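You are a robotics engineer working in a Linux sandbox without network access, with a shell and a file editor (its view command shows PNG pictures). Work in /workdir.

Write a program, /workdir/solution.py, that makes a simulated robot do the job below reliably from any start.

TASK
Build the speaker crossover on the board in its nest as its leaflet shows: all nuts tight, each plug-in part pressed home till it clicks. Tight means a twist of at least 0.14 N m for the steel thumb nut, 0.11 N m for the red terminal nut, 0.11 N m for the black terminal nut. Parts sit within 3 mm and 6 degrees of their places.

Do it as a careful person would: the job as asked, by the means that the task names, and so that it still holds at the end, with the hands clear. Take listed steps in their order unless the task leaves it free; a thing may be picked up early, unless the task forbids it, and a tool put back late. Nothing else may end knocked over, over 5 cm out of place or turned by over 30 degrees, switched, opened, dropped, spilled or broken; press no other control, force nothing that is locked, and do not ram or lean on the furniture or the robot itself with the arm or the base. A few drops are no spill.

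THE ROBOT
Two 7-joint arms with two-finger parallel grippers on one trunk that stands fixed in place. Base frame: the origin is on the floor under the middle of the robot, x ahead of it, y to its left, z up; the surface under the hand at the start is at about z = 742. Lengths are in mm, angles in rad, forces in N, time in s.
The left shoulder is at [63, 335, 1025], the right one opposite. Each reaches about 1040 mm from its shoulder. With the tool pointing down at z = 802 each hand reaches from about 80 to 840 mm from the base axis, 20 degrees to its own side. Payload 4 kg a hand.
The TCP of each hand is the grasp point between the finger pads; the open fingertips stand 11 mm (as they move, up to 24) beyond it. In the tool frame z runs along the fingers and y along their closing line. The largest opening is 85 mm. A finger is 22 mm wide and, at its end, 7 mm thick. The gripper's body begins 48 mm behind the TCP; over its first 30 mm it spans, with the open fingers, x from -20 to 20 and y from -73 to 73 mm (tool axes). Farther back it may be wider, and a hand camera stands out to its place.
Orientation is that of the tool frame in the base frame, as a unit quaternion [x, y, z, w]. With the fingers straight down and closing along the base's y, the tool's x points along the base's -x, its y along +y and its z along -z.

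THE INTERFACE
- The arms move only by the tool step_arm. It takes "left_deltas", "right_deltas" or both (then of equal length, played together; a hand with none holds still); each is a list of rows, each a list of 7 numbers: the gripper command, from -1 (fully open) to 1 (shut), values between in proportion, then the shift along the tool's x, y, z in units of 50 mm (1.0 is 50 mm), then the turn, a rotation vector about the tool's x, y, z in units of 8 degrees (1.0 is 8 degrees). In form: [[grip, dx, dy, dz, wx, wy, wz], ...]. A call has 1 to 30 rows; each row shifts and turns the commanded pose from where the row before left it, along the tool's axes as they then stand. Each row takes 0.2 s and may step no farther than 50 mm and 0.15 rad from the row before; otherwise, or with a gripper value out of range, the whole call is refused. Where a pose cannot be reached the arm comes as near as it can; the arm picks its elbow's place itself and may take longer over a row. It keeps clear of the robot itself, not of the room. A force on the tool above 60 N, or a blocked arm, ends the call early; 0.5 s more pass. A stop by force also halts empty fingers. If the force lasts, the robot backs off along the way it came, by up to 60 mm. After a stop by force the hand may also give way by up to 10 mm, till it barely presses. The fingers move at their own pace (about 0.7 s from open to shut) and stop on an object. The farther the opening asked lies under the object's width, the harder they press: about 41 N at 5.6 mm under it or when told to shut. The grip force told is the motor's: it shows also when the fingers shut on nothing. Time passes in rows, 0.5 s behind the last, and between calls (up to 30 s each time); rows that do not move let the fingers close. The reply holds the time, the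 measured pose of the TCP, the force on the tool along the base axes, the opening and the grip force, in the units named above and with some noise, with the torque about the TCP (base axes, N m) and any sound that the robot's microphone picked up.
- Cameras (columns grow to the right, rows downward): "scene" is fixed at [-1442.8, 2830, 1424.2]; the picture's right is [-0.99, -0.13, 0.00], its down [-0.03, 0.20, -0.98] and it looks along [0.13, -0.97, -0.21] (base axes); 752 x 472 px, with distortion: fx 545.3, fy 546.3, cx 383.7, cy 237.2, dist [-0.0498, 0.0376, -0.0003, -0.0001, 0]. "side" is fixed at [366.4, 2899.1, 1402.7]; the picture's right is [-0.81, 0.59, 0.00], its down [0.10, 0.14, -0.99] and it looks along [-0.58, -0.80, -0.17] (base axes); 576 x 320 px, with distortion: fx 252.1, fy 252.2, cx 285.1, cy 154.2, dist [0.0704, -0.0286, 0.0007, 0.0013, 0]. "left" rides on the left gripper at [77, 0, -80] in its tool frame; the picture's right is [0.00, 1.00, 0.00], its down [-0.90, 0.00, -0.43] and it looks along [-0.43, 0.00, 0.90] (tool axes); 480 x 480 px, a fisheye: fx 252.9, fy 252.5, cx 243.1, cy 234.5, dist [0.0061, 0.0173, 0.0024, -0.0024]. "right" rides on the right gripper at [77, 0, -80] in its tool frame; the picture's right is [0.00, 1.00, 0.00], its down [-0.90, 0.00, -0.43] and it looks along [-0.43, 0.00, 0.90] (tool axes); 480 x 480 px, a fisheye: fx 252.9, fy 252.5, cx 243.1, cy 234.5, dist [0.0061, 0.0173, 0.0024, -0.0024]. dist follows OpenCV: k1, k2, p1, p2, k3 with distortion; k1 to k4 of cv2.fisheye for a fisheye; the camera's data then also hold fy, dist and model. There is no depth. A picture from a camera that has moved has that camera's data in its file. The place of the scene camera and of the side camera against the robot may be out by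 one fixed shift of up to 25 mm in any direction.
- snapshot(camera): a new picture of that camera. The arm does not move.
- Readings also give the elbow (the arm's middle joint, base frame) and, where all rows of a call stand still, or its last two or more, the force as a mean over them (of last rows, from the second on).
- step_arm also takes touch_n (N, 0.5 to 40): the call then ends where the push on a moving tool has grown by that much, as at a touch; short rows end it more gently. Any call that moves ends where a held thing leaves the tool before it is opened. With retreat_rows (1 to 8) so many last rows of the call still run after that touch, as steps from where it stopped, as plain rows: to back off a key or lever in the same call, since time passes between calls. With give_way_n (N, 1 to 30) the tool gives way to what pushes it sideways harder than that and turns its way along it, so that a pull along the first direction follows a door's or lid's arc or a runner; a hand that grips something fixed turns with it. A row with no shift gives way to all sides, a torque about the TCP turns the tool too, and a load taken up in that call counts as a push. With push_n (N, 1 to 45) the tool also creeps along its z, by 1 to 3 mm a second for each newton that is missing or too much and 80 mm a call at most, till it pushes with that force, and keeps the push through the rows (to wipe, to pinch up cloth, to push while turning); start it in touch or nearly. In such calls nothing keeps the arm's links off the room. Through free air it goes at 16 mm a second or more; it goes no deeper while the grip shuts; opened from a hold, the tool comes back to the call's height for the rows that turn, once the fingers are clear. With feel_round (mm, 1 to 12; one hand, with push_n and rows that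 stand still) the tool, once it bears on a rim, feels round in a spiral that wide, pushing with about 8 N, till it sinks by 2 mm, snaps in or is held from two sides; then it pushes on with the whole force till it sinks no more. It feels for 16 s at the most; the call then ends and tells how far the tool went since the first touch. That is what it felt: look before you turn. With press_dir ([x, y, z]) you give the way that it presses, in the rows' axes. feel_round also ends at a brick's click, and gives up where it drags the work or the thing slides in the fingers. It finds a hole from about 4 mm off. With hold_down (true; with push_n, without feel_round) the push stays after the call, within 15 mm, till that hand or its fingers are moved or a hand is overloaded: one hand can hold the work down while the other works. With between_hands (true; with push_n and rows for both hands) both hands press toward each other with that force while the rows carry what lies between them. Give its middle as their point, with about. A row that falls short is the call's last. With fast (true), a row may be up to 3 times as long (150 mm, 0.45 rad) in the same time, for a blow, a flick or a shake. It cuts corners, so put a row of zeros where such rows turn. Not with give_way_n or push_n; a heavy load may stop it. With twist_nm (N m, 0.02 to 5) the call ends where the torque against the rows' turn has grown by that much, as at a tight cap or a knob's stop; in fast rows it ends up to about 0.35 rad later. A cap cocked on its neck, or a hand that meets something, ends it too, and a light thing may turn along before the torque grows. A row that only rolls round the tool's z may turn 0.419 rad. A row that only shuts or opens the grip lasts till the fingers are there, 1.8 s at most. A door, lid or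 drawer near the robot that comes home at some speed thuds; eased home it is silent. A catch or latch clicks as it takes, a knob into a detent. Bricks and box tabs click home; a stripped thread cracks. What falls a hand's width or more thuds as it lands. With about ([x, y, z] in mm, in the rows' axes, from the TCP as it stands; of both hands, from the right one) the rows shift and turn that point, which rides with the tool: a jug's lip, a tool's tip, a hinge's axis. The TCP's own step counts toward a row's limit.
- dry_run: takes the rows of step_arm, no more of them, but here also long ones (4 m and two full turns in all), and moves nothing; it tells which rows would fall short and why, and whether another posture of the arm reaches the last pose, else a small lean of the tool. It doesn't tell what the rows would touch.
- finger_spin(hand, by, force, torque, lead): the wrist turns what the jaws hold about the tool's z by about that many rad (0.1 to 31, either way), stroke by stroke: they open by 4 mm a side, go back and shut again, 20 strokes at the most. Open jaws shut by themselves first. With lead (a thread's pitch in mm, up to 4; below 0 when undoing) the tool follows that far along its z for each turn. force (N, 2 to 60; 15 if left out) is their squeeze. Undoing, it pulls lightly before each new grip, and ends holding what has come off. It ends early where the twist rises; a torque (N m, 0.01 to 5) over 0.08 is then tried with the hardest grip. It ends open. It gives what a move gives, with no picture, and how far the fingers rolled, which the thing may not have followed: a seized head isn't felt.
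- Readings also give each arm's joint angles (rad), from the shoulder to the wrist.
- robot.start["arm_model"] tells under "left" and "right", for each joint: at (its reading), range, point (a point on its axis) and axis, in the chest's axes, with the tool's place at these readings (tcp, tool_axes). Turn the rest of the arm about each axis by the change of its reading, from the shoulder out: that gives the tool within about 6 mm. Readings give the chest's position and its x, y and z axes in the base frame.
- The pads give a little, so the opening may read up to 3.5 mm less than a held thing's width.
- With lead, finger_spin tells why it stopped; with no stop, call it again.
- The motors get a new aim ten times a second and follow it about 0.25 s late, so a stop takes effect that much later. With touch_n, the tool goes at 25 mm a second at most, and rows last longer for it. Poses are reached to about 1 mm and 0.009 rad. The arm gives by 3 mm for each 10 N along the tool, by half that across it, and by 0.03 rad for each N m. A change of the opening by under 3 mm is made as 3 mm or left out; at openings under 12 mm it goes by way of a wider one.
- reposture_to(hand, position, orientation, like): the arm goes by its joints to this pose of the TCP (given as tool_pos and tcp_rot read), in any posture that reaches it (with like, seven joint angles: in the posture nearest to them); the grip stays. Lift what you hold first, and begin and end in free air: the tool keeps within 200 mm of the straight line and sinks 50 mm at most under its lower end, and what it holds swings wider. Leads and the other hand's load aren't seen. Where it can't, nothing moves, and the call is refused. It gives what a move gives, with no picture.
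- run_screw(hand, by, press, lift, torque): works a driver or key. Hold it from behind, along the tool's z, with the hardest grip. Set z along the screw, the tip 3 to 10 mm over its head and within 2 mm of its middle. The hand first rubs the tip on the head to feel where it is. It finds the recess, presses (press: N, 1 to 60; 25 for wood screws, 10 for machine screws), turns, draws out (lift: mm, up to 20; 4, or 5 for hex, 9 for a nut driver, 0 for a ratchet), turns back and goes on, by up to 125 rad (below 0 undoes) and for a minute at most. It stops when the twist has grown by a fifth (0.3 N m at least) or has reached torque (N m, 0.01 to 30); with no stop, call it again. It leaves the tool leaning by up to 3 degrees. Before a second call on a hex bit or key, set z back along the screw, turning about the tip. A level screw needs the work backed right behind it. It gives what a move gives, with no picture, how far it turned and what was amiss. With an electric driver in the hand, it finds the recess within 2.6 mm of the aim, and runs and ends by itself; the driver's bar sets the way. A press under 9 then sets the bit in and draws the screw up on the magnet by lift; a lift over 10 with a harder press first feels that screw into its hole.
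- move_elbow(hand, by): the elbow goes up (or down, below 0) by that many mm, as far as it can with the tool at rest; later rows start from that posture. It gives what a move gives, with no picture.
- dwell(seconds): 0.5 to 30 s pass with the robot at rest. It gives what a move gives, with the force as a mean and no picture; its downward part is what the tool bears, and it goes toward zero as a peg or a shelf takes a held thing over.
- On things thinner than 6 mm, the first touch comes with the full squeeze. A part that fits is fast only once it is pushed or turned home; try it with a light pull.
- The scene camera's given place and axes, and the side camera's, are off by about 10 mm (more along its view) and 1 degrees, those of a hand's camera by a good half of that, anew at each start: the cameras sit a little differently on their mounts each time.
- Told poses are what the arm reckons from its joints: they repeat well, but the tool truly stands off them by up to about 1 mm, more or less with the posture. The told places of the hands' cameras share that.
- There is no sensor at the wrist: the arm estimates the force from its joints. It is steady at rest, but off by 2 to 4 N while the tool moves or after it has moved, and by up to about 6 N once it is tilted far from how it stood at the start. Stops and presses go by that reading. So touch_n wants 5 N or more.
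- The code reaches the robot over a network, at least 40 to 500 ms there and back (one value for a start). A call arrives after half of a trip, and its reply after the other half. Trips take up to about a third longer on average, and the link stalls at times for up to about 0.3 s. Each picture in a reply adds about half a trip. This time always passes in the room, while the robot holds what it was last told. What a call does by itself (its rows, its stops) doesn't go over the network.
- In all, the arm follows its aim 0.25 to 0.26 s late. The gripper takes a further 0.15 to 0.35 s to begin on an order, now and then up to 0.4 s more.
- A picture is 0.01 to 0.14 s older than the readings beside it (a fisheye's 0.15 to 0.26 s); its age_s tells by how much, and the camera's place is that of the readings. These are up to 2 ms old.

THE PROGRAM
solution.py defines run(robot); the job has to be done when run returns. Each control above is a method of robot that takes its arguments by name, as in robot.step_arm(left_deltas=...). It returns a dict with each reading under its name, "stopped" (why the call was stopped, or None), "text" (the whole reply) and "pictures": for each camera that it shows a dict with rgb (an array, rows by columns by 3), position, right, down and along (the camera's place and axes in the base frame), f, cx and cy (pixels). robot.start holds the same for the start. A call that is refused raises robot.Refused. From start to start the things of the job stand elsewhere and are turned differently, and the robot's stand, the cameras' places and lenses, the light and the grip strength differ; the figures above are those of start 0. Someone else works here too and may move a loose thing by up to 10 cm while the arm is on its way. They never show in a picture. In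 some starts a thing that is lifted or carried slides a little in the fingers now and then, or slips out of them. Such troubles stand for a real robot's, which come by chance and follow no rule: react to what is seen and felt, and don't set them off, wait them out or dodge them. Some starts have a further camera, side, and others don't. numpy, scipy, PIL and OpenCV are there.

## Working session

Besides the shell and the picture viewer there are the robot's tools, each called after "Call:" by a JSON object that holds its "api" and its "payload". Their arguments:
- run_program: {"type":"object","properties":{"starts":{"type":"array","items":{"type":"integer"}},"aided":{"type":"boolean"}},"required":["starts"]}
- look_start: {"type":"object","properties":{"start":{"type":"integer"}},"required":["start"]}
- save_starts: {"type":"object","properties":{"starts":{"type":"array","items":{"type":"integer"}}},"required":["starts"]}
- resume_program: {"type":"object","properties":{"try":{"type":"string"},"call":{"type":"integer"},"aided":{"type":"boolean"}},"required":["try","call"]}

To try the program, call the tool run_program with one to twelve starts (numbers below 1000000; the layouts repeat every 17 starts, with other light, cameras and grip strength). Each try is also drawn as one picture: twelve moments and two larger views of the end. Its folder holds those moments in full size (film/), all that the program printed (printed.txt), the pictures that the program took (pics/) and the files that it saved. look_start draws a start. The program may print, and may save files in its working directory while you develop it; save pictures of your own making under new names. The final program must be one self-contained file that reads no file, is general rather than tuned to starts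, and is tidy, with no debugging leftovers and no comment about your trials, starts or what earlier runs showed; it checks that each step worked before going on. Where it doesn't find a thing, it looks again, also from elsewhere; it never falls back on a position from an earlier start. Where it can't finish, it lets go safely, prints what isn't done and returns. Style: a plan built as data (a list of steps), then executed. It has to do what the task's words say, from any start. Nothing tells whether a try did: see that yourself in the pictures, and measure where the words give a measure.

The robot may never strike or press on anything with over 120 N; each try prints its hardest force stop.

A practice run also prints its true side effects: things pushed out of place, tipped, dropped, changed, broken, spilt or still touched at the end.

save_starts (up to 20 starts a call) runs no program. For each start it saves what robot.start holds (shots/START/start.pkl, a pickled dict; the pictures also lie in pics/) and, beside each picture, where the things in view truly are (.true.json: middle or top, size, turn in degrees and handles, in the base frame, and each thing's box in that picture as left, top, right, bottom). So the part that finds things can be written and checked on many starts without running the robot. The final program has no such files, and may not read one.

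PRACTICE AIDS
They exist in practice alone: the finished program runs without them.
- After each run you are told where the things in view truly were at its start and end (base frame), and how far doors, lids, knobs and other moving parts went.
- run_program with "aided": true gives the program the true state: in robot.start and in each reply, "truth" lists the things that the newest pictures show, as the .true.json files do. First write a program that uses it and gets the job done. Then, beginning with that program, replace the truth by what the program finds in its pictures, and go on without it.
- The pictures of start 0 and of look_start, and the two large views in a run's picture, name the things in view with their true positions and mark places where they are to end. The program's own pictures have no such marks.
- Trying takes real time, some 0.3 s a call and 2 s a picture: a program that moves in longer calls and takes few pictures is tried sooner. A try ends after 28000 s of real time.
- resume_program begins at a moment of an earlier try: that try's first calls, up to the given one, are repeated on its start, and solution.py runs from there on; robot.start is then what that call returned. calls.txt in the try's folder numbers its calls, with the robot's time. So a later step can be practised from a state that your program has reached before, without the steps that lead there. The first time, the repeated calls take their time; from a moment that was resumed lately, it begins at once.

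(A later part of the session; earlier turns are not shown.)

```bash
cd /workdir && cat src/10_head.py src/20_view.py
```

```text
"""Builds the speaker crossover with the right hand, guided by that hand's camera.

Lengths are in mm, angles in degrees (joints in rad), forces in N. A frame is a 4 x 4 matrix.
"""
import functools
import itertools
from dataclasses import dataclass

import cv2
import numpy as np
from scipy import ndimage
from scipy.optimize import least_squares
from scipy.spatial.transform import Rotation


# ------------------------------------------------------------------ the kit


@dataclass(frozen=True)
class Kind:
    """A kind of part. Its frame is at its middle, with z up when it is mounted."""

    name: str
    size: tuple
    colour: tuple
    grip_depth: float      # how far below its top the fingertips reach when it is mounted
    bore: float = 0.0
    foot: float = 0.0      # height of the narrow foot under a nut's knurled body
    other_colour: tuple = None
    label: str = ""        # the text on its top

    @property
    def round(self):
        return self.bore > 0

    @property
    def half(self):
        return np.array(self.size) / 2


COPPER, GLEAM = (165, 85, 35), (255, 255, 255)
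RED_NUT = Kind("red terminal nut", (20, 20, 18), (170, 63, 49), 8, 6.6, 4.5)
BLACK_NUT = Kind("black terminal nut", (20, 20, 18), (54, 51, 44), 8, 6.6, 4.5)
THUMB_NUT = Kind("steel thumb nut", (22, 22, 14), (183, 171, 153), 9, 6.6, 3.5, other_colour=GLEAM)
LARGE_COIL = Kind("large coil", (56, 56, 26), (70, 64, 58), 17, 8.0, other_colour=COPPER)
MEDIUM_COIL = Kind("medium coil", (44, 44, 22), (70, 64, 58), 14, 8.0, other_colour=COPPER)
SMALL_COIL = Kind("small coil", (34, 34, 18), (70, 64, 58), 11, 8.0, other_colour=COPPER)
DISC = Kind("clamp disc", (27, 27, 8), (239, 227, 206), 6, 7.4, other_colour=GLEAM)
RED_CAP = Kind("red capacitor", (40, 22, 30), (200, 78, 61), 21, label="22 uF")
YELLOW_CAP = Kind("yellow capacitor", (32, 18, 26), (201, 161, 41), 17, label="10 uF")
BLUE_CAP = Kind("blue capacitor", (25, 14, 22), (82, 131, 172), 13, label="3.3 uF")
RESISTOR = Kind("white resistor", (18, 12, 34), (208, 194, 166), 23, label="8 R")
FUSE = Kind("pink fuse", (20, 10, 20), (215, 108, 128), 12, label="4 A")
LOW_PLUG = Kind("green LOW plug", (24, 16, 20), (78, 150, 75), 12, label="LOW")
HIGH_PLUG = Kind("orange HIGH plug", (20, 14, 20), (225, 125, 45), 12, label="HIGH")


@dataclass(frozen=True)
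class Step:
    """One part of the leaflet: how it goes on, and where, in the board's frame."""

    action: str
    kind: Kind
    x: float
    y: float
    seat: float = 0.0      # height of the part's underside when it is home
    entry: float = 5.0     # height of the stud's tip or the socket's rim
    twist: float = 0.0     # least twist of a tight nut, N m


PLAN = [
    Step("screw", BLACK_NUT, -64, 72, seat=12, entry=22, twist=0.11),
    Step("screw", RED_NUT, -64, 112, seat=12, entry=22, twist=0.11),
    Step("slide", LARGE_COIL, 46, 85, entry=46),
    Step("slide", MEDIUM_COIL, 46, 0, entry=42),
    Step("slide", SMALL_COIL, 46, -80, entry=38),
    Step("slide", DISC, 46, 85, seat=26, entry=46),
    Step("slide", DISC, 46, 0, seat=22, entry=42),
    Step("slide", DISC, 46, -80, seat=18, entry=38),
    Step("screw", THUMB_NUT, 46, 85, seat=34, entry=46, twist=0.14),
    Step("screw", THUMB_NUT, 46, 0, seat=30, entry=42, twist=0.14),
    Step("screw", THUMB_NUT, 46, -80, seat=26, entry=38, twist=0.14),
    Step("plug", BLUE_CAP, -16, -92),
    Step("plug", BLUE_CAP, -16, -34),
    Step("plug", YELLOW_CAP, -16, 28),
    Step("plug", RED_CAP, -16, 92),
    Step("plug", HIGH_PLUG, -64, -106),
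    Step("plug", LOW_PLUG, -64, -69),
    Step("plug", FUSE, -64, -32),
    Step("plug", RESISTOR, -64, 2),
    Step("plug", RESISTOR, -64, 35),
]
SOCKETS = [step for step in PLAN if step.action == "plug"]
KINDS = list(dict.fromkeys(step.kind for step in PLAN))  #dev

# The board's frame is at the middle of its top face, with x away from the robot.
BOARD_HALF = (85, 130)
BOARD_COLOUR, MAT_COLOUR, BENCH_COLOUR = (215, 165, 90), (92, 107, 120), (160, 125, 84)
RINGS = [(46, 85, 29.6), (46, 0, 23.7), (46, -80, 18.7)]
TRACKS = [(7.9, -76, 81), (-40.15, -102, 104)]
EDGE_ROUNDING = 0.2
THREAD_PITCH, FOOT_RADIUS = 1.0, 6.5
SOCKET_WALL, SOCKET_PLAY, SOCKET_HEIGHT, SOCKET_CHAMFER = 3.35, 0.4, 4.8, 3.0
MAT_EDGE, MAT_HALF_WIDTH = -120, 367
MAT_LEVEL, BENCH_LEVEL = -18.0, -20.0
BOARD_TOP = 742 - MAT_LEVEL


class Trouble(Exception):
    """A step did not work out."""


# ------------------------------------------------------------------ geometry

UP = np.array([0, 0, 1.0])


def frame(position=(0, 0, 0), axes=None):
    result = np.eye(4)
    result[:3, 3] = position
    if axes is not None:
        result[:3, :3] = axes
    return result


def turn(vector):
    return Rotation.from_rotvec(np.array(vector, float), degrees=True).as_matrix()


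def nudge(six):
    """The frame of a small shift and a turn about its own origin."""
    return frame(six[:3], turn(six[3:]))


def moved(thing, six):
    """A frame shifted along, and turned in place about, its parent's axes."""
    return frame(thing[:3, 3] + six[:3], turn(six[3:]) @ thing[:3, :3])


def apply(transform, points):
    return np.asarray(points, float) @ transform[:3, :3].T + transform[:3, 3]


def inverse(transform):
    return frame(-transform[:3, 3] @ transform[:3, :3], transform[:3, :3].T)


def unit(vectors):
    return vectors / (np.linalg.norm(vectors, axis=-1, keepdims=True) + 1e-12)


def heading(vector):
    return np.degrees(np.arctan2(vector[1], vector[0]))


def angle_between(a, b):
    return np.degrees(np.arccos(np.clip(unit(np.asarray(a, float)) @ unit(np.asarray(b, float)), -1, 1)))


def lifted(thing, height):
    return frame(thing[:3, 3] + height * UP, thing[:3, :3])


def six_between(start, end):
    """The shift and turn that lead from one frame to the other, in the first one's axes."""
    change = inverse(start) @ end
    return np.r_[change[:3, 3], Rotation.from_matrix(change[:3, :3]).as_rotvec(degrees=True)]


def frames_between(start, end, stride):
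    """Evenly spaced frames from just after `start` to `end`."""
    change = six_between(start, end)
    count = int(max(np.linalg.norm(change[:3]) / stride, np.linalg.norm(change[3:]) / 7.5)) + 1
    return [start @ nudge(change * (index + 1) / count) for index in range(count)]


def nearest_axes(columns):
    left, _, right = np.linalg.svd(np.array(columns, float).T)
    return left @ right


def squared(axes, direction):
    """The axes turned just enough for the nearest of them to lie along the direction."""
    nearest = axes[:, abs(direction @ axes).argmax()]
    across = np.cross(nearest * np.sign(nearest @ direction), direction)
    return turn(unit(across) * np.degrees(np.arcsin(np.linalg.norm(across)))) @ axes


@dataclass
class Solid:
    """A box, or a cylinder about its frame's z."""

    frame: np.ndarray
    half: np.ndarray
    round: bool = False

    @staticmethod
    def spanning(one, other, round=False):
        one, other = np.array(one, float), np.array(other, float)
        return Solid(frame((one + other) / 2), abs(other - one) / 2, round)

    def within(self, parent):
        return Solid(parent @ self.frame, self.half, self.round)

    def grown(self, margin):
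        return Solid(self.frame, self.half + margin, self.round)

    def gaps(self, points):
        """How far each point is from the solid; below zero inside it."""
        local = abs(apply(inverse(self.frame), points))
        if self.round:
            local[..., :2] = np.hypot(local[..., :1], local[..., 1:2]) * (1, 0)
        excess = local - self.half
        return np.linalg.norm(np.maximum(excess, 0), axis=-1) + np.minimum(excess.max(-1), 0)

    def hides(self, eye, points):
        """For each point, whether the solid's box stands between it and the eye."""
        local = inverse(self.frame)
        start = apply(local, eye)
        way = apply(local, points) - start + 1e-9
        first, second = (-self.half - start) / way, (self.half - start) / way
        enter, leave = np.minimum(first, second).max(-1), np.maximum(first, second).min(-1)
        return (enter < leave) & (enter < 1) & (leave > 0)

    def skin(self, spacing):
        """Points all over the surface."""
        ticks = [np.linspace(-half, half, int(2 * half / spacing) + 2) for half in self.half]
        grid = np.stack(np.meshgrid(*ticks), -1).reshape(-1, 3)
        grid = grid[(abs(grid) > self.half - 1e-6).any(1)]
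        if self.round:
            grid[:, :2] = unit(grid[:, :2]) * abs(grid[:, :2]).max(1, keepdims=True)
        return apply(self.frame, grid)


@dataclass(eq=False)
class Part:
    kind: Kind
    frame: np.ndarray
    backwards: float = 0.0     # above zero if its label was seen to read against its frame

    @property
    def solid(self):
        return Solid(self.frame, self.kind.half, self.kind.round)

    def turned(self, about_y, about_z):
        return Part(self.kind, self.frame @ nudge((0, 0, 0, 0, about_y, about_z)))

    def levelled(self, tipping=np.eye(3)):
        """The axes with which the part would rest on a level surface, after being tipped."""
        axes = tipping @ self.frame[:3, :3]
        if self.kind.round and abs(axes[2, 2]) < 0.9:
            axes = axes @ turn(UP * ((heading(axes[2]) + 45) % 90 - 45))
        return squared(axes, UP)

    def reach(self, direction):
        """How far the part reaches from its middle in a direction."""
        x, y, z = abs(direction @ self.frame[:3, :3]) * self.kind.half
        return (np.hypot(x, y) if self.kind.round else x + y) + z

    def skin(self, spacing):
        """Points all over the surface, a nut's foot being narrower than its body."""
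        points = Solid(np.eye(4), self.kind.half, self.kind.round).skin(spacing)
        points[points[:, 2] < self.kind.foot - self.kind.half[2] - 0.1, :2] *= FOOT_RADIUS / self.kind.half[0]
        return apply(self.frame, points)

    @property
    def turns_to_go(self):
        """How many quarter turns it takes to set the part upright."""
        return round(angle_between(self.frame[:3, 2], UP) / 90)


# ------------------------------------------------------------------ the hand's shape

CAMERA_MOUNT = frame((77, 0, -80), [[0, -0.90283, -0.43], [1, 0, 0], [0, -0.43, 0.90283]])
FULL_OPENING = 85.0
FINGER_HALF_WIDTH = 11.0
PALM = Solid.spanning((-30, -25, -100), (30, 25, -57))
HAND_BODY = [Solid.spanning((-38, -38, -140), (38, 38, -68), round=True),
             Solid.spanning((-46, -46, -200), (46, 46, -125), round=True),
             Solid.spanning((-58, -19, -125), (-30, 19, -85)),
             Solid.spanning((68, -13, -135), (100, 13, -80)),
             Solid.spanning((40, -45, -185), (80, 45, -135))]


def hand_axes(yaw, tilt=0.0):
    """At yaw 0 the camera is on the robot's side of the fingers; a positive tilt raises it."""
    return Rotation.from_euler("ZY", [yaw, tilt], degrees=True).as_matrix() @ np.diag([-1.0, 1, -1])


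def fingertip(opening):
    """How far the fingertips stand beyond the TCP; they swing on links."""
    return np.sqrt(57.15 ** 2 - (opening / 2 - 6) ** 2) - 32.8


def fingers(opening):
    """The pads, their backs and the links, in the tool's frame."""
    gap, tip = opening / 2, fingertip(opening)
    # Half the width, the inner and outer y, and how far behind the fingertip each box begins and ends.
    boxes = [(11, gap, gap + 7.5, 0, 38), (8, gap + 7, gap + 14.5, 6, 40), (20, gap, gap + 19, 37, 48),
             (18, 0.8 * gap, gap + 33, 44, 58), (20, 0.3 * gap, min(gap + 48, 75), 58, 72),
             (20, 0, max(gap + 33, 64), 72, 120)]
    return [Solid.spanning((-half, side * inner, tip - begin), (half, side * outer, tip - end))
            for half, inner, outer, begin, end in boxes for side in (-1, 1)] + [PALM]


@functools.cache
def hand_points(opening):
    """Points all over the hand, each with the room that it needs round it."""
    solids = fingers(opening)
    groups = [(solids[:4], 7, 0), (solids[4:8], 10, 3), (solids[8:] + HAND_BODY, 16, 7)]
    skins = [(solid.skin(spacing), room) for group, spacing, room in groups for solid in group]
    return np.vstack([skin for skin, _ in skins]), np.concatenate([np.full(len(skin), room) for skin, room in skins])
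# ------------------------------------------------------------------ pictures


class View:
    """One picture of the hand's fisheye camera."""

    def __init__(self, picture, opening, mount_error):
        self.told = frame(picture["position"], nearest_axes([picture[name] for name in ("right", "down", "along")]))
        self.tool = self.told @ inverse(CAMERA_MOUNT)
        self.rgb = np.asarray(picture["rgb"], np.float32)
        self.focal = np.array([picture["f"], picture["fy"]])
        self.centre = np.array([picture["cx"], picture["cy"]])
        self.lens = np.r_[picture["dist"][::-1], 1]
        self.opening = opening
        self.calibrate(mount_error)

    def calibrate(self, mount_error):
        self.camera = self.told @ mount_error
        self.eye = self.camera[:3, 3]

    def pixels(self, seen):
        """The pixels of points given in the camera's frame."""
        aside = np.hypot(seen[..., 0], seen[..., 1]) + 1e-9
        angle = np.arctan2(aside, seen[..., 2])
        scale = angle * np.polyval(self.lens, angle * angle) / aside
        return seen[..., :2] * scale[..., None] * self.focal + self.centre

    def project(self, points):
        return self.pixels(apply(inverse(self.camera), points))

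    def shows(self, points, solids=(), margin=1.0):
        """Which points lie in the picture and are not behind the fingers or other solids."""
        pixels = self.project(points)
        size = np.array(self.rgb.shape[1::-1])
        clear = ((pixels > 5) & (pixels < size - 6)).all(-1)
        clear &= np.linalg.norm(pixels - self.centre, axis=-1) < 0.555 * size[0]
        for solid in [*(finger.within(self.tool).grown(margin) for finger in fingers(self.opening)), *solids]:
            clear &= ~solid.hides(self.eye, points)
        return clear

    def sample(self, pixels, image=None):
        grid = pixels.reshape(-1, pixels.shape[-2], 2).astype(np.float32)
        values = cv2.remap(self.rgb if image is None else image, grid[..., 0], grid[..., 1], cv2.INTER_LINEAR)
        return values.reshape(*pixels.shape[:-1], -1)

    def colours(self, points):
        return self.sample(self.project(points))


def plane_grid(low, high, step, z):
    """Points on a level plane; rows run along x and columns along y."""
    xs, ys = np.arange(low[0], high[0], step), np.arange(low[1], high[1], step)
    return np.stack(np.meshgrid(xs, ys, [float(z)], indexing="ij"), -1)[:, :, 0]


# ------------------------------------------------------------------ fitting outlines to pictures

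ANY_EDGE, DARK_TO_BRIGHT, WHITE_LINE, DARK_LINE = range(4)
EDGE_NOISE = 0.5


@dataclass
class Outline:
    """Points on a model's visible edges, each with the edge's direction and look."""

    points: np.ndarray
    along: np.ndarray
    style: np.ndarray

    @staticmethod
    def join(pieces):
        return Outline(np.vstack([points for points, _, _ in pieces]),
                       np.vstack([np.broadcast_to(along, points.shape) for points, along, _ in pieces]),
                       np.concatenate([np.full(len(points), style) for points, _, style in pieces]))

    def only(self, chosen):
        return Outline(self.points[chosen], self.along[chosen], self.style[chosen])


def circle(middle, radius, count):
    """Points on a level circle, their outward directions and their tangents."""
    angles = (np.arange(count) + 0.5) * 2 * np.pi / count
    outward = np.stack([np.cos(angles), np.sin(angles), 0 * angles], 1)
    return np.array(middle, float) + radius * outward, outward, np.cross(UP, outward)


def match_edges(view, outline, seen, reach):
    """Looks across each model edge for the real one, up to `reach` steps off.

    A step is a pixel, or more where the edge is so near that its bevel shows.
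    """
    pixels = view.pixels(apply(seen, outline.points))
    step = np.maximum(1, 160 / np.linalg.norm(apply(seen, outline.points), axis=1, keepdims=True))
    along = unit(view.pixels(apply(seen, outline.points + 0.1 * outline.along)) - pixels)
    across = along[:, ::-1] * (-1, 1)
    offsets = np.arange(-reach - 6, reach + 6.1, 0.25)
    line = pixels[:, None] + offsets[:, None] * (step * across)[:, None]
    profile = np.mean([view.sample(line + shift * along[:, None]) for shift in (-1, 0, 1)], 0)
    profile = 16 * np.sqrt(profile + 4)

    def slope(values, width, order):
        return ndimage.gaussian_filter1d(values, 4 * width, axis=1, order=order) * (4 * width) ** order

    responses = [np.linalg.norm(slope(profile, 0.6, 1), axis=2), slope(profile.max(2), 0.7, 1),
                 -slope(profile[..., 2], 1, 2), 2 * slope(profile[..., 1], 1.8, 2)]
    response = np.choose(outline.style[:, None], responses)
    peak = np.zeros_like(response, bool)
    peak[:, 1:-1] = (response[:, 1:-1] >= response[:, :-2]) & (response[:, 1:-1] > response[:, 2:])
    merit = response * peak * (abs(offsets) <= reach) * (1 - 0.5 * (offsets / reach) ** 2)
    rows, best = np.arange(len(pixels)), np.clip(merit.argmax(1), 1, len(offsets) - 2)
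    before, at, after = (response[rows, best + shift] for shift in (-1, 0, 1))
    found = merit[rows, best] > 2.5
    offset = offsets[best] + 0.125 * (before - after) / np.minimum(before - 2 * at + after, -1e-6)
    return outline.points[found], (pixels + offset[:, None] * step * across)[found], (across / step)[found]


def fit_outlines(views, outlines, seen, spread, reaches):
    """Finds the parameters for which `seen(view, parameters)` lays each outline on its picture.

    `spread` tells how far each parameter is expected to lie from zero. Returns the
    parameters and the share of the outlines' points that came to lie on an edge.
    """
    spread = np.asarray(spread, float)
    free = spread > 0
    parameters = np.zeros(len(spread))
    pairs = [(view, outline) for view, outline in zip(views, outlines) if len(outline.points) >= 4]
    if not pairs:
        return parameters, 0.0

    def gaps(values):
        parameters[free] = values
        return np.concatenate([((view.pixels(apply(seen(view, parameters), points)) - pixels) * across).sum(1)
                               for (view, _), (points, pixels, across) in zip(pairs, matches)])

    def misfit(values, slack):
        """Wide gaps count for little, as they are likely to be other things' edges."""
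        scaled = gaps(values) / slack
        return np.r_[slack * np.sign(scaled) * np.sqrt(np.log1p(scaled ** 2)), EDGE_NOISE * values / spread[free]]

    for reach in reaches:
        matches = [match_edges(view, outline, seen(view, parameters), reach) for view, outline in pairs]
        remaining = gaps(least_squares(misfit, parameters[free], args=(0.2 * reach,), max_nfev=12).x)
    return parameters, (abs(remaining) < 0.8).sum() / sum(len(outline.points) for _, outline in pairs)


# ------------------------------------------------------------------ seeing the board


def board_outline(view, board, solids=(), filled=(), margin=1.0):
    """The white rings, the copper tracks and the black socket frames."""
    eye = apply(inverse(board), view.eye)
    pieces = []
    for x, y, radius in RINGS:
        points, _, along = circle((x, y, 0), radius, 36)
        pieces.append((points, along, WHITE_LINE))
    for x, first, last in TRACKS:
        pieces.append((np.linspace((x, first, 0), (x, last, 0), 30), (0, 1, 0), DARK_LINE))
    for socket, outward in itertools.product(SOCKETS, np.array([(1, 0, 0), (0, 1, 0), (-1, 0, 0), (0, -1, 0)])):
        along = np.cross(UP, outward)
        half = socket.kind.half[[1, 0, 2]]
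        side = (socket.x, socket.y, 0) + outward * half + np.linspace(-0.65, 0.65, 5)[:, None] * along * half
        beyond = (eye - side[2]) @ outward
        pieces.append((side + outward * SOCKET_WALL + UP * SOCKET_HEIGHT * (beyond < SOCKET_WALL), along, DARK_TO_BRIGHT))
        if socket not in filled:
            pieces.append((side + outward * SOCKET_PLAY + UP * SOCKET_CHAMFER * (beyond > 0), -along, DARK_TO_BRIGHT))
    outline = Outline.join(pieces)
    return outline.only(view.shows(apply(board, outline.points), solids, margin))


def board_pattern(step):
    """A rough picture of the empty board from above."""
    grid = plane_grid(-np.array(BOARD_HALF), BOARD_HALF, step, 0)
    pattern = np.full(grid.shape, BOARD_COLOUR, np.float32)
    for socket in SOCKETS:
        outside = (abs(grid[..., :2] - (socket.x, socket.y)) - socket.kind.half[[1, 0]]).max(-1)
        pattern[outside < SOCKET_WALL] = 30
        pattern[outside < 0] = socket.kind.colour
    return pattern


def fine_detail(image):
    return cv2.GaussianBlur(image, (0, 0), 1) - cv2.GaussianBlur(image, (0, 0), 7)


def spot_board(view, yaws=range(-21, 22, 3)):
    """The board's rough frame, or None if the picture doesn't show it.

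    The view is left with its camera shifted along its axis so that the board has the right size.
    """
    step = 2.0
    pattern = fine_detail(board_pattern(step))
    grid = plane_grid((-400, -450), (400, 450), step, 0)
    matches = []
    for yaw, shift in itertools.product(yaws, range(-32, 33, 8)):
        view.calibrate(frame(shift * UP))
        plane = frame((*view.tool[:2, 3], BOARD_TOP), turn((0, 0, yaw)))
        scores = cv2.matchTemplate(fine_detail(view.colours(apply(plane, grid))), pattern, cv2.TM_CCOEFF_NORMED)
        _, score, _, (column, row) = cv2.minMaxLoc(scores)
        matches.append((score, shift, plane @ frame(grid[row, column] + (*BOARD_HALF, 0))))
    score, shift, board = max(matches, key=lambda match: match[0])
    view.calibrate(frame(shift * UP))
    view.score = score  #dev
    return board if score > 0.4 else None


def calibrate(close, wide, board):
    """Fits the board's frame and the error of the camera's mount to pictures from all sides.

    Returns both, and the share of the board's edges that the pictures bear out.
    """
    mount_error, support = np.eye(4), 0.0
    spread = np.array([6, 6, 14, 0.7, 0.7, 0.7, 12, 12, 3, 0, 0, 3])
    spotted = [(view, rough) for view in close if (rough := spot_board(view, [heading(board[:, 0])])) is not None]
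    if len(spotted) < 4:
        return board, mount_error, support

    def seen(view, change):
        return inverse(view.told @ mount_error @ nudge(change[:6])) @ moved(board, change[6:])

    def misfit(scaled):
        marks = [(-40, -50, 0), (-40, 50, 0)]
        gaps = [view.pixels(apply(seen(view, scaled * spread), marks)) - view.project(apply(rough, marks))
                for view, rough in spotted]
        return np.r_[np.ravel(gaps), scaled]

    change = least_squares(misfit, np.zeros(12), loss="soft_l1", f_scale=2).x * spread
    for views, reaches in ((close, (6, 4, 3)), (close + wide, (3, 2, 2)), ((), ())):
        mount_error, board = mount_error @ nudge(change[:6]), moved(board, change[6:])
        for view in close + wide:
            view.calibrate(mount_error)
        if reaches:
            outlines = [board_outline(view, board, margin=3) for view in views]
            change, support = fit_outlines(views, outlines, seen, spread, reaches)
    return board, mount_error, support
```

```bash
cd /workdir && cat src/30_parts.py src/35_stray.py
```

```text
# ------------------------------------------------------------------ seeing the leaflet

LEAFLET = Solid.spanning((0, -210, 0), (12, 210, 260))


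def leaflet_frame(board, x, y, yaw):
    return board @ frame((x, y, MAT_LEVEL), turn((0, 0, yaw)) @ turn((0, 30, 0)))


def find_leaflet(views, board):
    """The leaning leaflet, found by the white margin along its foot and sides."""
    foot = np.linspace((0, -100, 0), (0, 100, 0), 12)
    sides = np.vstack([np.linspace((0, y, 8), (0, y, 60), 6) for y in (-210, 210)])

    def whitest(choices, edge, inward):
        probes = np.array([apply(leaflet_frame(board, *choice), [edge + 3 * inward, edge - 3 * inward]) for choice in choices])
        contrast = sum(-np.diff(view.colours(probes).min(-1), axis=1)[:, 0].clip(-60, 60) * view.shows(probes).all(1)
                       for view in views)
        return choices[contrast.sum(1).argmax()]

    x, _, yaw = whitest(list(itertools.product(range(110, 300, 2), [0], range(-10, 11))), foot, UP)
    slope = np.tan(np.radians(yaw))
    x, y, yaw = whitest([(x - slope * y, y, yaw) for y in range(-200, 201, 2)], sides, -unit(sides * (0, 1, 0)))
    return LEAFLET.within(leaflet_frame(board, x, y, yaw))


# ------------------------------------------------------------------ seeing the parts

UPRIGHT, ON_ITS_BACK, ON_ITS_END = np.eye(3), turn((90, 0, 0)), turn((0, 90, 0))


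def stances(kind):
    """The ways in which a part can rest; the first is the one it comes in."""
    return [UPRIGHT, ON_ITS_BACK] if kind.round else [ON_ITS_BACK, UPRIGHT, ON_ITS_END]


def box_edges(kind, eye):
    """The edges of a plug-in part that face an eye given in the part's frame."""
    for one, other in itertools.combinations(np.vstack([np.eye(3), -np.eye(3)]), 2):
        along, middle = 1 - abs(one) - abs(other), (one + other) * (kind.half - EDGE_ROUNDING)
        if one @ other == 0 and max((eye - middle) @ one, (eye - middle) @ other) > 0:
            yield middle + np.linspace(-0.7, 0.7, 6)[:, None] * along * kind.half, along, ANY_EDGE


def round_edges(kind, eye):
    """The same for a nut, coil or disc."""
    radius, _, top = kind.half
    body = Solid.spanning((-radius, -radius, kind.foot - top), kind.half)
    rims = [(top, radius, 28), (kind.foot - top, radius, 28)] + [(-top, FOOT_RADIUS, 18)] * (kind.foot > 0)
    for height, rim, count in rims:
        points, outward, along = circle(height * UP, rim, count)
        shows = (((eye - points) * outward).sum(1) > 0) | (height * (eye[2] - height) > 0)
        shows &= (rim == radius) | ~body.hides(eye, points)
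        yield points[shows], along[shows], ANY_EDGE
    if abs(eye[2]) > top:
        yield *circle(np.sign(eye[2]) * top * UP, kind.bore / 2, 10)[::2], ANY_EDGE
    if np.hypot(*eye[:2]) > 4 * radius:
        for side in (-1, 1):
            limb = turn(UP * side * np.degrees(np.arccos(radius / np.hypot(*eye[:2])))) @ unit(eye * (1, 1, 0))
            yield limb * radius + np.linspace(kind.foot - 0.7 * top, 0.7 * top, 4)[:, None] * UP, UP, ANY_EDGE


def part_edges(view, part):
    edges = round_edges if part.kind.round else box_edges
    return Outline.join(list(edges(part.kind, apply(inverse(part.frame), view.eye))))


def part_outline(view, part, solids=()):
    """The edges of a part that a picture shows."""
    outline = part_edges(view, part)
    return outline.only(view.shows(apply(part.frame, outline.points), solids))


def nearest_views(views, part, solids, count):
    """The closest of the views that show a part."""
    showing = [view for view in views if view.shows(part.solid.skin(100), solids).mean() > 0.7]
    return sorted(showing, key=lambda view: np.linalg.norm(view.eye - part.frame[:3, 3]))[:count]


def fit_part(views, part, solids, spread, reaches):
    """The part moved onto its edges in the pictures, and the share of its edges that they bear out."""
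    outlines = [part_outline(view, part, solids) for view in views]
    change, support = fit_outlines(views, outlines, lambda view, six: inverse(view.camera) @ moved(part.frame, six),
                                   spread, reaches)
    return Part(part.kind, moved(part.frame, change)), support


def fit_resting(views, part, bench, solids, reaches):
    """The same for a part at rest: it is kept level if it lies flat on the bench."""
    if level := bench.settled(part):
        return fit_part(views, level, solids, (3, 3, 0.1, 0, 0, 5), reaches)
    return fit_part(views, part, solids, (3, 3, 0.5, 2, 2, 5), reaches)


def edge_field(views, corner, size, solids):
    """The edges on a rectangle, a point for each mm, as complex numbers of twice their direction."""
    coarse = 8
    grid = apply(corner, plane_grid((3.5, 3.5), size, coarse, 0))
    fine = tuple(coarse * count for count in grid.shape[1::-1])
    total, weights = 0, 1e-12
    for view in views:
        shows = cv2.erode(view.shows(grid, solids).astype(np.float32), np.ones((3, 3)))
        weight = cv2.resize(shows * (300 / np.linalg.norm(grid - view.eye, axis=-1).astype(np.float32)) ** 6, fine)
        image = np.sqrt(view.sample(cv2.resize(view.project(grid).astype(np.float32), fine)) + 4)
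        down, across = (cv2.Sobel(image, cv2.CV_32F, *order, scale=1 / 8) for order in ((0, 1), (1, 0)))
        tensor = ((down + 1j * across) ** 2).sum(-1)
        total = total + weight * tensor / (cv2.dilate(abs(tensor), np.ones((5, 5))) + 0.04)
        weights = weights + weight
    return total / weights


def top_outline(kind, axes):
    """The rim of a resting part's top, as a pattern to lay on an edge field."""
    if kind.round and axes[2, 2] > 0.9:
        points, outward, _ = map(np.vstack, zip(circle(0, kind.half[0], 90), circle(0, kind.bore / 2, 20)))
    else:
        sides = [(side * axis, other * (kind.half @ abs(other @ axes)))
                 for axis, other in itertools.permutations([unit(a) for a in axes.T if abs(a[2]) < 0.1]) for side in (1, -1)]
        points = np.vstack([out * (kind.half @ abs(out @ axes)) + np.linspace(-0.85, 0.85, 25)[:, None] * along
                            for out, along in sides])
        outward = np.repeat([out for out, _ in sides], 25, 0)
    reach = int(np.linalg.norm(points, axis=1).max()) + 2
    pattern = np.zeros((2 * reach + 1, 2 * reach + 1), np.complex64)
    np.add.at(pattern, tuple(np.rint(points[:, :2] + reach).astype(int).T), (outward[:, 0] + 1j * outward[:, 1]) ** 2)
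    return pattern / len(points)


def likely_places(field, corner, kind, stance):
    """The parts whose tops fit an edge field best, each with how well."""
    best, best_yaw = np.full(field.shape, -1, np.float32), np.zeros(field.shape, np.int16)
    real, imaginary = field.real.copy(), field.imag.copy()
    for yaw in [0] if kind.round and stance is UPRIGHT else range(0, 180, 10):
        pattern = top_outline(kind, turn((0, 0, yaw)) @ stance)
        score = cv2.filter2D(real, -1, pattern.real.copy()) + cv2.filter2D(imaginary, -1, pattern.imag.copy())
        best_yaw[score > best] = yaw
        best = np.maximum(best, score)
    peaks = np.argwhere((best == cv2.dilate(best, np.ones((15, 15)))) & (best > 0.2))
    depth = abs(stance[2]) @ kind.half
    for row, column in sorted(peaks, key=lambda peak: -best[tuple(peak)])[:30]:
        axes = turn((0, 0, best_yaw[row, column])) @ stance
        yield Part(kind, corner @ frame((row, column, -depth), axes)), best[row, column]


@functools.lru_cache(32)
def white_balance(view, bench):
    """The gains that give the mat and the bench their usual colours in a picture."""
    points = plane_grid((-360, -440), (160, 340), 20, MAT_LEVEL).reshape(-1, 3)
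    usual = np.where(on_mat(points)[:, None], MAT_COLOUR, BENCH_COLOUR)
    points = apply(bench.board, points)
    shows = view.shows(points, [NEST.within(bench.board).grown(10)])
    return np.median((usual / (view.colours(points) + 1))[shows], 0) if shows.any() else np.ones(3)


def colour_misfit(views, part, bench):
    """How far the part's top is from its kind's colour, allowing for shade and glare."""
    points = part.solid.grown(-2).skin(4)
    points = points[points[:, 2] > points[:, 2].max() - 2] + 2 * UP
    seen = np.array([np.median(view.colours(points)[shows], 0) * white_balance(view, bench)
                     for view in views if (shows := view.shows(points)).mean() > 0.5])
    if not len(seen):
        return np.inf
    shade, glare = (values.reshape(-1, 1) for values in np.meshgrid(np.arange(0.5, 1.5, 0.05), np.arange(0, 200, 6)))
    gaps = np.sqrt(seen[seen.sum(1).argmin()]) - np.sqrt(np.minimum(shade * part.kind.colour + glare, 270))
    return np.sqrt(((gaps / 0.5) ** 2).sum(1, keepdims=True) + ((shade - 1) / 0.25) ** 2 + glare / 25).min()


@functools.cache
def lettering(text):
    """Patterns of a text, in the sizes that it may have on a label seen as 60 by 32 points."""
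    sheet = cv2.putText(np.zeros((120, 480), np.uint8), text, (20, 90), cv2.FONT_HERSHEY_SIMPLEX, 3, 255, 10)
    left, top, width, height = cv2.boundingRect(sheet)
    letters = np.float32(sheet[top:top + height, left:left + width])
    return [cv2.GaussianBlur(np.pad(cv2.resize(letters, size, interpolation=cv2.INTER_AREA), 2), (0, 0), 0.8)
            for size in itertools.product(range(34, 54, 2), range(10, 22, 2))]


def legibility(view, part, solids):
    """How well a part's label reads where it should be: on its top, and high on each broad side."""
    x, y, z = np.eye(3)
    total = 0.0
    for normal, across, upward, lowest in [(z, x, y, -0.85), (y, -x, z, 0), (-y, x, z, 0)] if part.kind.label else []:
        u, v = np.meshgrid(np.linspace(-0.95, 0.95, 60), np.linspace(0.9, lowest, 32))
        points = apply(part.frame, (normal + u[..., None] * across + v[..., None] * upward) * part.kind.half)
        if unit(view.eye - points[16, 30]) @ part.frame[:3, :3] @ normal > 0.3 and view.shows(points, solids).mean() > 0.8:
            ink = np.log(view.colours(points).sum(-1) + 20) * (1 if part.kind is RED_CAP else -1)
            ink = np.float32(ink - cv2.GaussianBlur(ink, (0, 0), 5))
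            match = max(cv2.matchTemplate(ink, pattern, cv2.TM_CCOEFF_NORMED).max() for pattern in lettering(part.kind.label))
            total += max(0, match - 0.35) ** 2
    return total


def read_print(views, part, solids):
    """The part with its top end where its print shows it to be."""
    length, _, height = part.kind.size
    choices = [part.turned(angle, 0).turned(0, half_turn)
               for angle in range(0, 360, 90 if abs(length - height) < 5 else 180) for half_turn in (0, 180)]
    return max(choices, key=lambda choice: sum(legibility(view, choice, solids) for view in views))


def find_parts(views, wanted, bench, low, high, any_stance):
    """Finds parts of the wanted kinds between two corners given in the board's frame."""
    screens = [bench.leaflet.grown(8), NEST.within(bench.board)]
    taken = screens + [part.solid for part in bench.loose]
    candidates = []
    resting = [(abs(stance[2]) @ kind.size, kind, stance) for kind in dict.fromkeys(wanted)
               for stance in stances(kind)[:None if any_stance else 1]]
    for height, group in itertools.groupby(sorted(resting, key=lambda one: one[0]), lambda one: round(one[0])):
        corner = bench.board @ frame((*low, (MAT_LEVEL + BENCH_LEVEL) / 2 + height))
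        field = edge_field(views, corner, np.subtract(high, low), screens)
        for _, kind, stance in group:
            for part, score in likely_places(field, corner, kind, stance):
                near = nearest_views(views, part, screens, 4)
                if not near or min(solid.gaps(part.frame[:3, 3]) for solid in taken) < 2:
                    continue
                if (misfit := colour_misfit(near, part, bench)) < 3.5:
                    part, support = fit_resting(near, part, bench, screens, (3, 2))
                    candidates.append((score + support - 0.06 * misfit ** 2, part, near))
                    part.stats = (score, support, misfit)  #dev
    missing, found = list(wanted), []
    for merit, part, near in sorted(candidates, key=lambda candidate: -candidate[0]):
        if merit > 0.75 and part.kind in missing and all(other.solid.gaps(part.frame[:3, 3]) > 2 for other in found):
            missing.remove(part.kind)
            found.append(read_print(near, part, screens))
            found[-1].stats = (merit, *part.stats)  #dev
    find_parts.candidates = [(merit, part) for merit, part, _ in candidates]  #dev
    return found


# ------------------------------------------------------------------ seeing a part that has fallen


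def colour_likelihood(colours, usual):
    """The log likelihood of colours on a surface, in any shade or glare."""
    usual = np.array(usual, float)
    spread = 0.25 ** 2 * np.outer(usual, usual) + 18 ** 2 + 5 ** 2 * np.eye(3)
    gaps = colours - 0.85 * usual - 8
    return -((gaps @ np.linalg.inv(spread) * gaps).sum(-1) + np.log(np.linalg.det(spread))) / 2


def colour_map(view, kind, bench):
    """For each pixel, from -1 to 1, how much more it looks like a kind of part than like the background."""
    colours = np.where(view.rgb > 248, 255, np.minimum(view.rgb * white_balance(view, bench), 255))
    own, other = (np.max([colour_likelihood(colours, usual) for usual in group], 0)
                  for group in ([kind.colour, kind.other_colour or kind.colour], [BOARD_COLOUR, MAT_COLOUR, BENCH_COLOUR]))
    return np.tanh((own - np.maximum(other, -14)) / 2).astype(np.float32)


def likeness(view, image, solid):
    """The mean of a colour map over a solid."""
    return view.sample(view.project(solid.grown(-2).skin(5)), image).mean()


def colour_spots(views, kind, bench, low, high):
    """The places between two corners of the board's frame where the pictures show a kind's colour; the best first."""
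    step, solids = 4.0, bench.screens()
    grid = np.stack([plane_grid(low, high, step, z) for z in np.arange(BENCH_LEVEL + 3, 60, step)])
    free = (grid[..., 2] < BENCH_LEVEL + max(kind.size)) | (NEST.gaps(grid * (1, 1, 0)) < 10)
    grid = apply(bench.board, grid)
    for solid in solids:
        free[free] = solid.gaps(grid[free]) > 1
    votes, count = np.zeros((2, *free.shape))
    for view in views:
        image = colour_map(view, kind, bench)
        lookalikes = [solid for solid in bench.things() if likeness(view, image, solid) > -0.4]
        for layer, cells in enumerate(free & (np.linalg.norm(grid - view.eye, axis=-1) < 380)):
            points = grid[layer][cells]
            behind = view.eye + (points - view.eye) * (view.eye[2] - bench.level(view.eye)) / (view.eye[2] - points[:, 2:])
            telling = (view.shows(points, solids) & view.shows(behind, [bench.leaflet, GREY_MAT.within(bench.board), *lookalikes])
                       & (BENCH_TOP.within(bench.board).gaps(behind) < 3))
            votes[layer][cells] += telling * view.sample(view.project(grid[layer]), image)[cells][:, 0]
            count[layer][cells] += telling
    filled = np.clip(2 * votes / (count + 0.5) - 0.6, 0, 1) * (count > 1)
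    bulk = ndimage.gaussian_filter(filled, np.cbrt(np.prod(kind.size)) / step / 4, mode="constant")
    peaks = (bulk == ndimage.maximum_filter(bulk, 7)) & (bulk > 0.15)
    colour_spots.bulk = -np.sort(-bulk[peaks])  #dev
    return list(grid[peaks][np.argsort(-bulk[peaks])])


def edge_matcher(view, middle, shifts, radius):
    """A function that tells how well a part at `middle` fits the picture's edges after each of the shifts."""
    distance = np.linalg.norm(middle - view.eye)
    axes = Rotation.align_vectors([middle - view.eye], [UP])[0].as_matrix()
    cells = np.rint(shifts @ axes[:, :2]).astype(int)
    reach, radius = abs(cells).max(), int(1.3 * radius)
    half = reach + radius + 8
    field = edge_field([view], frame(middle, axes) @ frame((-half, -half, 0)), (2 * half, 2 * half), ())
    maps = [cv2.dilate(np.maximum(0, -(field * np.exp(-2j * angle)).real), np.ones((3, 3)))
            for angle in np.arange(8) * np.pi / 8]
    windows = np.lib.stride_tricks.sliding_window_view(np.float32(maps) ** 2, (2 * reach + 1,) * 2, (1, 2))

    def fits(part):
        outline = part_edges(view, part)
        points, along = (vectors @ part.frame[:3, :3].T @ axes for vectors in (outline.points, outline.along))
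        rows, columns = np.rint(points[:, :2] / (1 + points[:, 2:] / distance)).astype(int).T + half - reach
        directions = np.rint(np.arctan2(along[:, 1], along[:, 0]) * 8 / np.pi).astype(int) % 8
        return windows[directions, rows, columns].mean(0)[tuple(cells.T + reach)]

    return fits


def fit_anywhere(views, kind, middle, bench):
    """The part that lies near a place, however it is turned, and how well the pictures bear it out."""
    solids, images = bench.screens(), [colour_map(view, kind, bench) for view in views]
    shifts = np.array(list(itertools.product(np.linspace(-1, 1, 17), repeat=3))) * (8 + 0.4 * kind.half.max())
    promise = sum(view.sample(view.project(middle + shifts), cv2.GaussianBlur(image, (0, 0), 5))[:, 0]
                  for view, image in zip(views, images))
    promise = 0.15 * promise - np.any([solid.gaps(middle + shifts) < kind.half.min() - 3 for solid in solids], 0)
    matchers = [edge_matcher(view, middle, shifts, np.linalg.norm(kind.half)) for view in views]
    guesses = []
    for angles in itertools.product(range(0, 360, 15), range(0, 181 if kind.foot else 91, 15),
                                    [0] if kind.round else range(0, 180, 15)):
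        if angles[1] % 180 or not angles[0]:
            axes = Rotation.from_euler("ZXZ", angles, degrees=True).as_matrix()
            scores = promise + sum(fits(Part(kind, frame(middle, axes))) for fits in matchers)
            guesses.append((scores.max(), Part(kind, frame(middle + shifts[scores.argmax()], axes))))
    results = []
    for _, part in sorted(guesses, key=lambda guess: -guess[0])[:20]:
        for reaches in ((5, 3), (3, 2)):
            part, support = fit_part(views, part, solids[1:], (3, 3, 3, 8, 8, 8), reaches)
        colour = np.mean([likeness(view, image, part.solid) for view, image in zip(views, images)])
        results.append((part, support + 0.2 * min(colour, 0.5) - 0.05 * bench.unrest(part)))
        part.stats = (support, colour, bench.unrest(part))  #dev
    fit_anywhere.results = results  #dev
    part, merit = max(results, key=lambda result: result[1])
    fit_anywhere.stats = np.array(part.stats)  #dev
    return read_print(views, part, solids[1:]), merit
```

```bash
cd /workdir && cat src/50_arm.py
```

```text
# ------------------------------------------------------------------ the arm's shape

ELBOW_BARELY_BENT, ELBOW_AT_EASE = 0.25, 0.48


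class Chain:
    """The kinematics of the right arm."""

    def __init__(self, start):
        model, chest = start["arm_model"]["right"], np.array(start["chest position"])
        self.home = np.array(model["at"])
        self.limits = np.array(model["range"])
        self.points = model["point"] + chest
        self.axes = unit(np.array(model["axis"], float))
        self.tool = frame(model["tcp"] + chest, nearest_axes(model["tool_axes"]))
        self.shoulder = self.points[1]
        self.upper_arm, self.forearm = np.linalg.norm(np.diff(self.points[1::2], axis=0), axis=1)
        self.wrist = apply(inverse(self.tool), self.points[5])

    def forward(self, joints):
        """The tool's frame, and a point on each joint's axis with that axis."""
        turns = Rotation.from_rotvec(self.axes * (joints - self.home)[:, None]).as_matrix()
        link, points, axes = np.eye(4), [], []
        for point, axis, axes_turned in zip(self.points, self.axes, turns):
            points.append(apply(link, point))
            axes.append(link[:3, :3] @ axis)
            link = link @ frame(point - axes_turned @ point, axes_turned)
        return link @ self.tool, np.array(points), np.array(axes)

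    def settle(self, joints, goal, free=slice(None)):
        """The joints that reach the goal by the least motion, as the robot picks them; or None."""
        joints = joints.copy()
        for _ in range(25):
            tool, points, axes = self.forward(joints)
            error = np.r_[(goal[:3, 3] - tool[:3, 3]) / 1000,
                          Rotation.from_matrix(goal[:3, :3] @ tool[:3, :3].T).as_rotvec()]
            if abs(error).max() < 3e-4:
                return (joints + np.pi) % (2 * np.pi) - np.pi
            rates = np.vstack([np.cross(axes, tool[:3, 3] - points).T / 1000, axes.T])[:, free]
            step = rates.T @ np.linalg.solve(rates @ rates.T + 1e-4 * np.eye(6), error)
            joints[free] += step / max(1, 2 * abs(step).max())
        return None

    def comfortable(self, joints):
        """Whether the joints are off their limits, and elbow and wrist are not straight."""
        return (joints is not None and joints[3] > ELBOW_BARELY_BENT and joints[5] > 0.4
                and (abs(joints - self.limits.mean(1)) < np.ptp(self.limits, axis=1) / 2 - 0.06).all())

    def posture(self, goal, swing):
        """Joints for the goal with the elbow up and the upper arm rolled by `swing`; or None."""
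        wrist = apply(goal, self.wrist) - self.shoulder
        distance = np.linalg.norm(wrist)
        bend = (distance ** 2 - self.upper_arm ** 2 - self.forearm ** 2) / (2 * self.upper_arm * self.forearm)
        if not -0.85 < bend < 0.98:
            return None
        elbow = np.arccos(bend)
        lean = np.arccos(wrist[2] / distance) - np.arcsin(self.forearm * np.sin(elbow) / distance)
        joints = np.array([np.arctan2(wrist[1], wrist[0]), lean, swing, elbow, 0, 1, 0])
        tool = self.forward(joints)[0]
        joints[6] = np.radians(heading(-goal[:3, 0]) - heading(-tool[:3, 0]))
        joints = self.settle((joints + np.pi) % (2 * np.pi) - np.pi, goal, [0, 1, 3, 4, 5, 6])
        return joints if self.comfortable(joints) else None

    def follow(self, joints, goals):
        """The joints along a path of rows; None where it gets uncomfortable."""
        path = []
        for goal in goals:
            after = self.settle(joints, goal)
            if not self.comfortable(after) or abs(after - joints).max() > 0.6:
                return None
            path.append(joints := after)
        return path

    def links(self, joints):
        """The tool's frame, and points along the upper arm, forearm and wrist."""
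        tool, points, _ = self.forward(joints)
        corners = [points[1], points[3], points[5], apply(tool, (0, 0, -190))]
        return tool, np.vstack([np.linspace(start, end, 9) for start, end in zip(corners, corners[1:])])


LINK_RADIUS = 62.0


def is_clear(points, room, solids):
    """Whether every point has its room from every solid."""
    low, high = points.min(0), points.max(0)
    for solid in solids:
        middle = solid.frame[:3, 3]
        reach = abs(solid.frame[:3, :3]) @ solid.half + np.max(room)
        if ((middle + reach > low) & (middle - reach < high)).all() and (solid.gaps(points) < room).any():
            return False
    return True


def hand_is_clear(tool, opening, solids):
    points, room = hand_points(round(opening))
    return is_clear(apply(tool, points), room, solids)


# ------------------------------------------------------------------ moving the arm

LEFT_PARK = (300, 500, 1100)


class Arm:
    """The right arm. Its moves tell whether they got to their goal."""

    def __init__(self, robot):
        self.robot = robot
        self.reply = robot.start
        self.chain = Chain(robot.start)
        self.grip = self.grip_for(self.opening)
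        self.mount_error = np.eye(4)
        self.clicked = False

    @property
    def tool(self):
        return frame(self.reply["right_tool_pos"], Rotation.from_quat(self.reply["right_tcp_rot"]).as_matrix())

    @property
    def joints(self):
        return np.array(self.reply["right_joint angles"])

    @property
    def opening(self):
        return self.reply["right_width"]

    @property
    def stopped(self):
        return self.reply["stopped"] or ""

    @staticmethod
    def grip_for(opening):
        return float(np.clip(1 - 2 * opening / FULL_OPENING, -1, 1))

    def call(self, control, **arguments):
        self.reply = getattr(self.robot, control)(**arguments)
        self.clicked |= any(sound in str(self.reply.get("heard")) for sound in ("snap", "click"))

    def play(self, changes, **options):
        rows = [[self.grip, *(float(value) for value in change / np.repeat((50, 8), 3))] for change in changes]
        self.call("step_arm", right_deltas=rows, **options)

    def rest(self, rows=2, **options):
        self.play(np.zeros((rows, 6)), **options)

    def jaws(self, opening):
        self.grip = self.grip_for(opening)
        self.rest(1)

    def look(self):
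        """A picture, taken once the arm is at rest."""
        self.rest()
        return View(self.robot.snapshot(camera="right")["pictures"]["right"], self.opening, self.mount_error)

    def is_at(self, goal, slack):
        return abs(six_between(goal, self.tool)).max() < slack

    def slide(self, goal, stride=25.0, **options):
        """Goes straight to the goal."""
        for _ in range(3):
            path = [self.tool, *frames_between(self.tool, goal, stride)]
            changes = [six_between(*pair) for pair in zip(path, path[1:])]
            for first in range(0, len(changes), 30):
                self.play(changes[first:first + 30], **options)
                if self.stopped:
                    return False
            if self.is_at(goal, 2):
                return True
            if np.linalg.norm(self.reply["right_contact_force"]) > 10:
                break
        return False

    def height_over(self, goal):
        return self.tool[2, 3] - goal[2, 3]

    def lower(self, goal):
        """Goes gently down to the goal and a little past it, until something is met; tells the height over it."""
        if self.height_over(goal) > 7:
            self.slide(lifted(goal, 4), 3, touch_n=8)
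        for _ in range(2):
            self.slide(lifted(goal, -3), 1, touch_n=6)
            if self.height_over(goal) < 2.5:
                break
        return self.height_over(goal)

    def press(self, forces, **options):
        """Pushes along the fingers, harder each time, until something clicks; then eases off."""
        for force in forces:
            self.rest(6, push_n=force, **options)
            if self.clicked:
                break
        self.rest(6, push_n=2)

    def swing(self, joints, splits=2):
        """Goes to a posture by its joints; where the robot finds no way, by halves and then by rows."""
        goal = self.chain.forward(joints)[0]
        try:
            self.call("reposture_to", hand="right", position=goal[:3, 3].tolist(), like=joints.tolist(),
                      orientation=Rotation.from_matrix(goal[:3, :3]).as_quat().tolist())
        except self.robot.Refused:
            note('refused', splits, self.joints.round(2), joints.round(2))  #dev
            if not splits:
                return all(self.slide(self.chain.forward(between)[0])
                           for between in np.linspace(self.joints, joints, 4)[1:])
            return self.swing((self.joints + joints) / 2, splits - 1) and self.swing(joints, splits - 1)
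        return not self.stopped and self.is_at(goal, 5)

    def spin(self, angle, torque):
        """Screws what is between the jaws clockwise; tells whether the twist rose to the torque."""
        self.call("finger_spin", hand="right", by=angle, force=20, torque=torque, lead=THREAD_PITCH)
        self.grip = self.grip_for(self.opening)
        return "rose to the torque" in self.stopped

    def park_other_arm(self):
        """Takes the left hand out of the way."""
        axes = Rotation.from_quat(self.reply["left_tcp_rot"]).as_matrix()
        way = (np.array(LEFT_PARK) - self.reply["left_tool_pos"]) @ axes
        count = int(np.linalg.norm(way) / 40) + 1
        self.call("step_arm", left_deltas=[[-1, *(way / count / 50).tolist(), 0, 0, 0]] * count)
```

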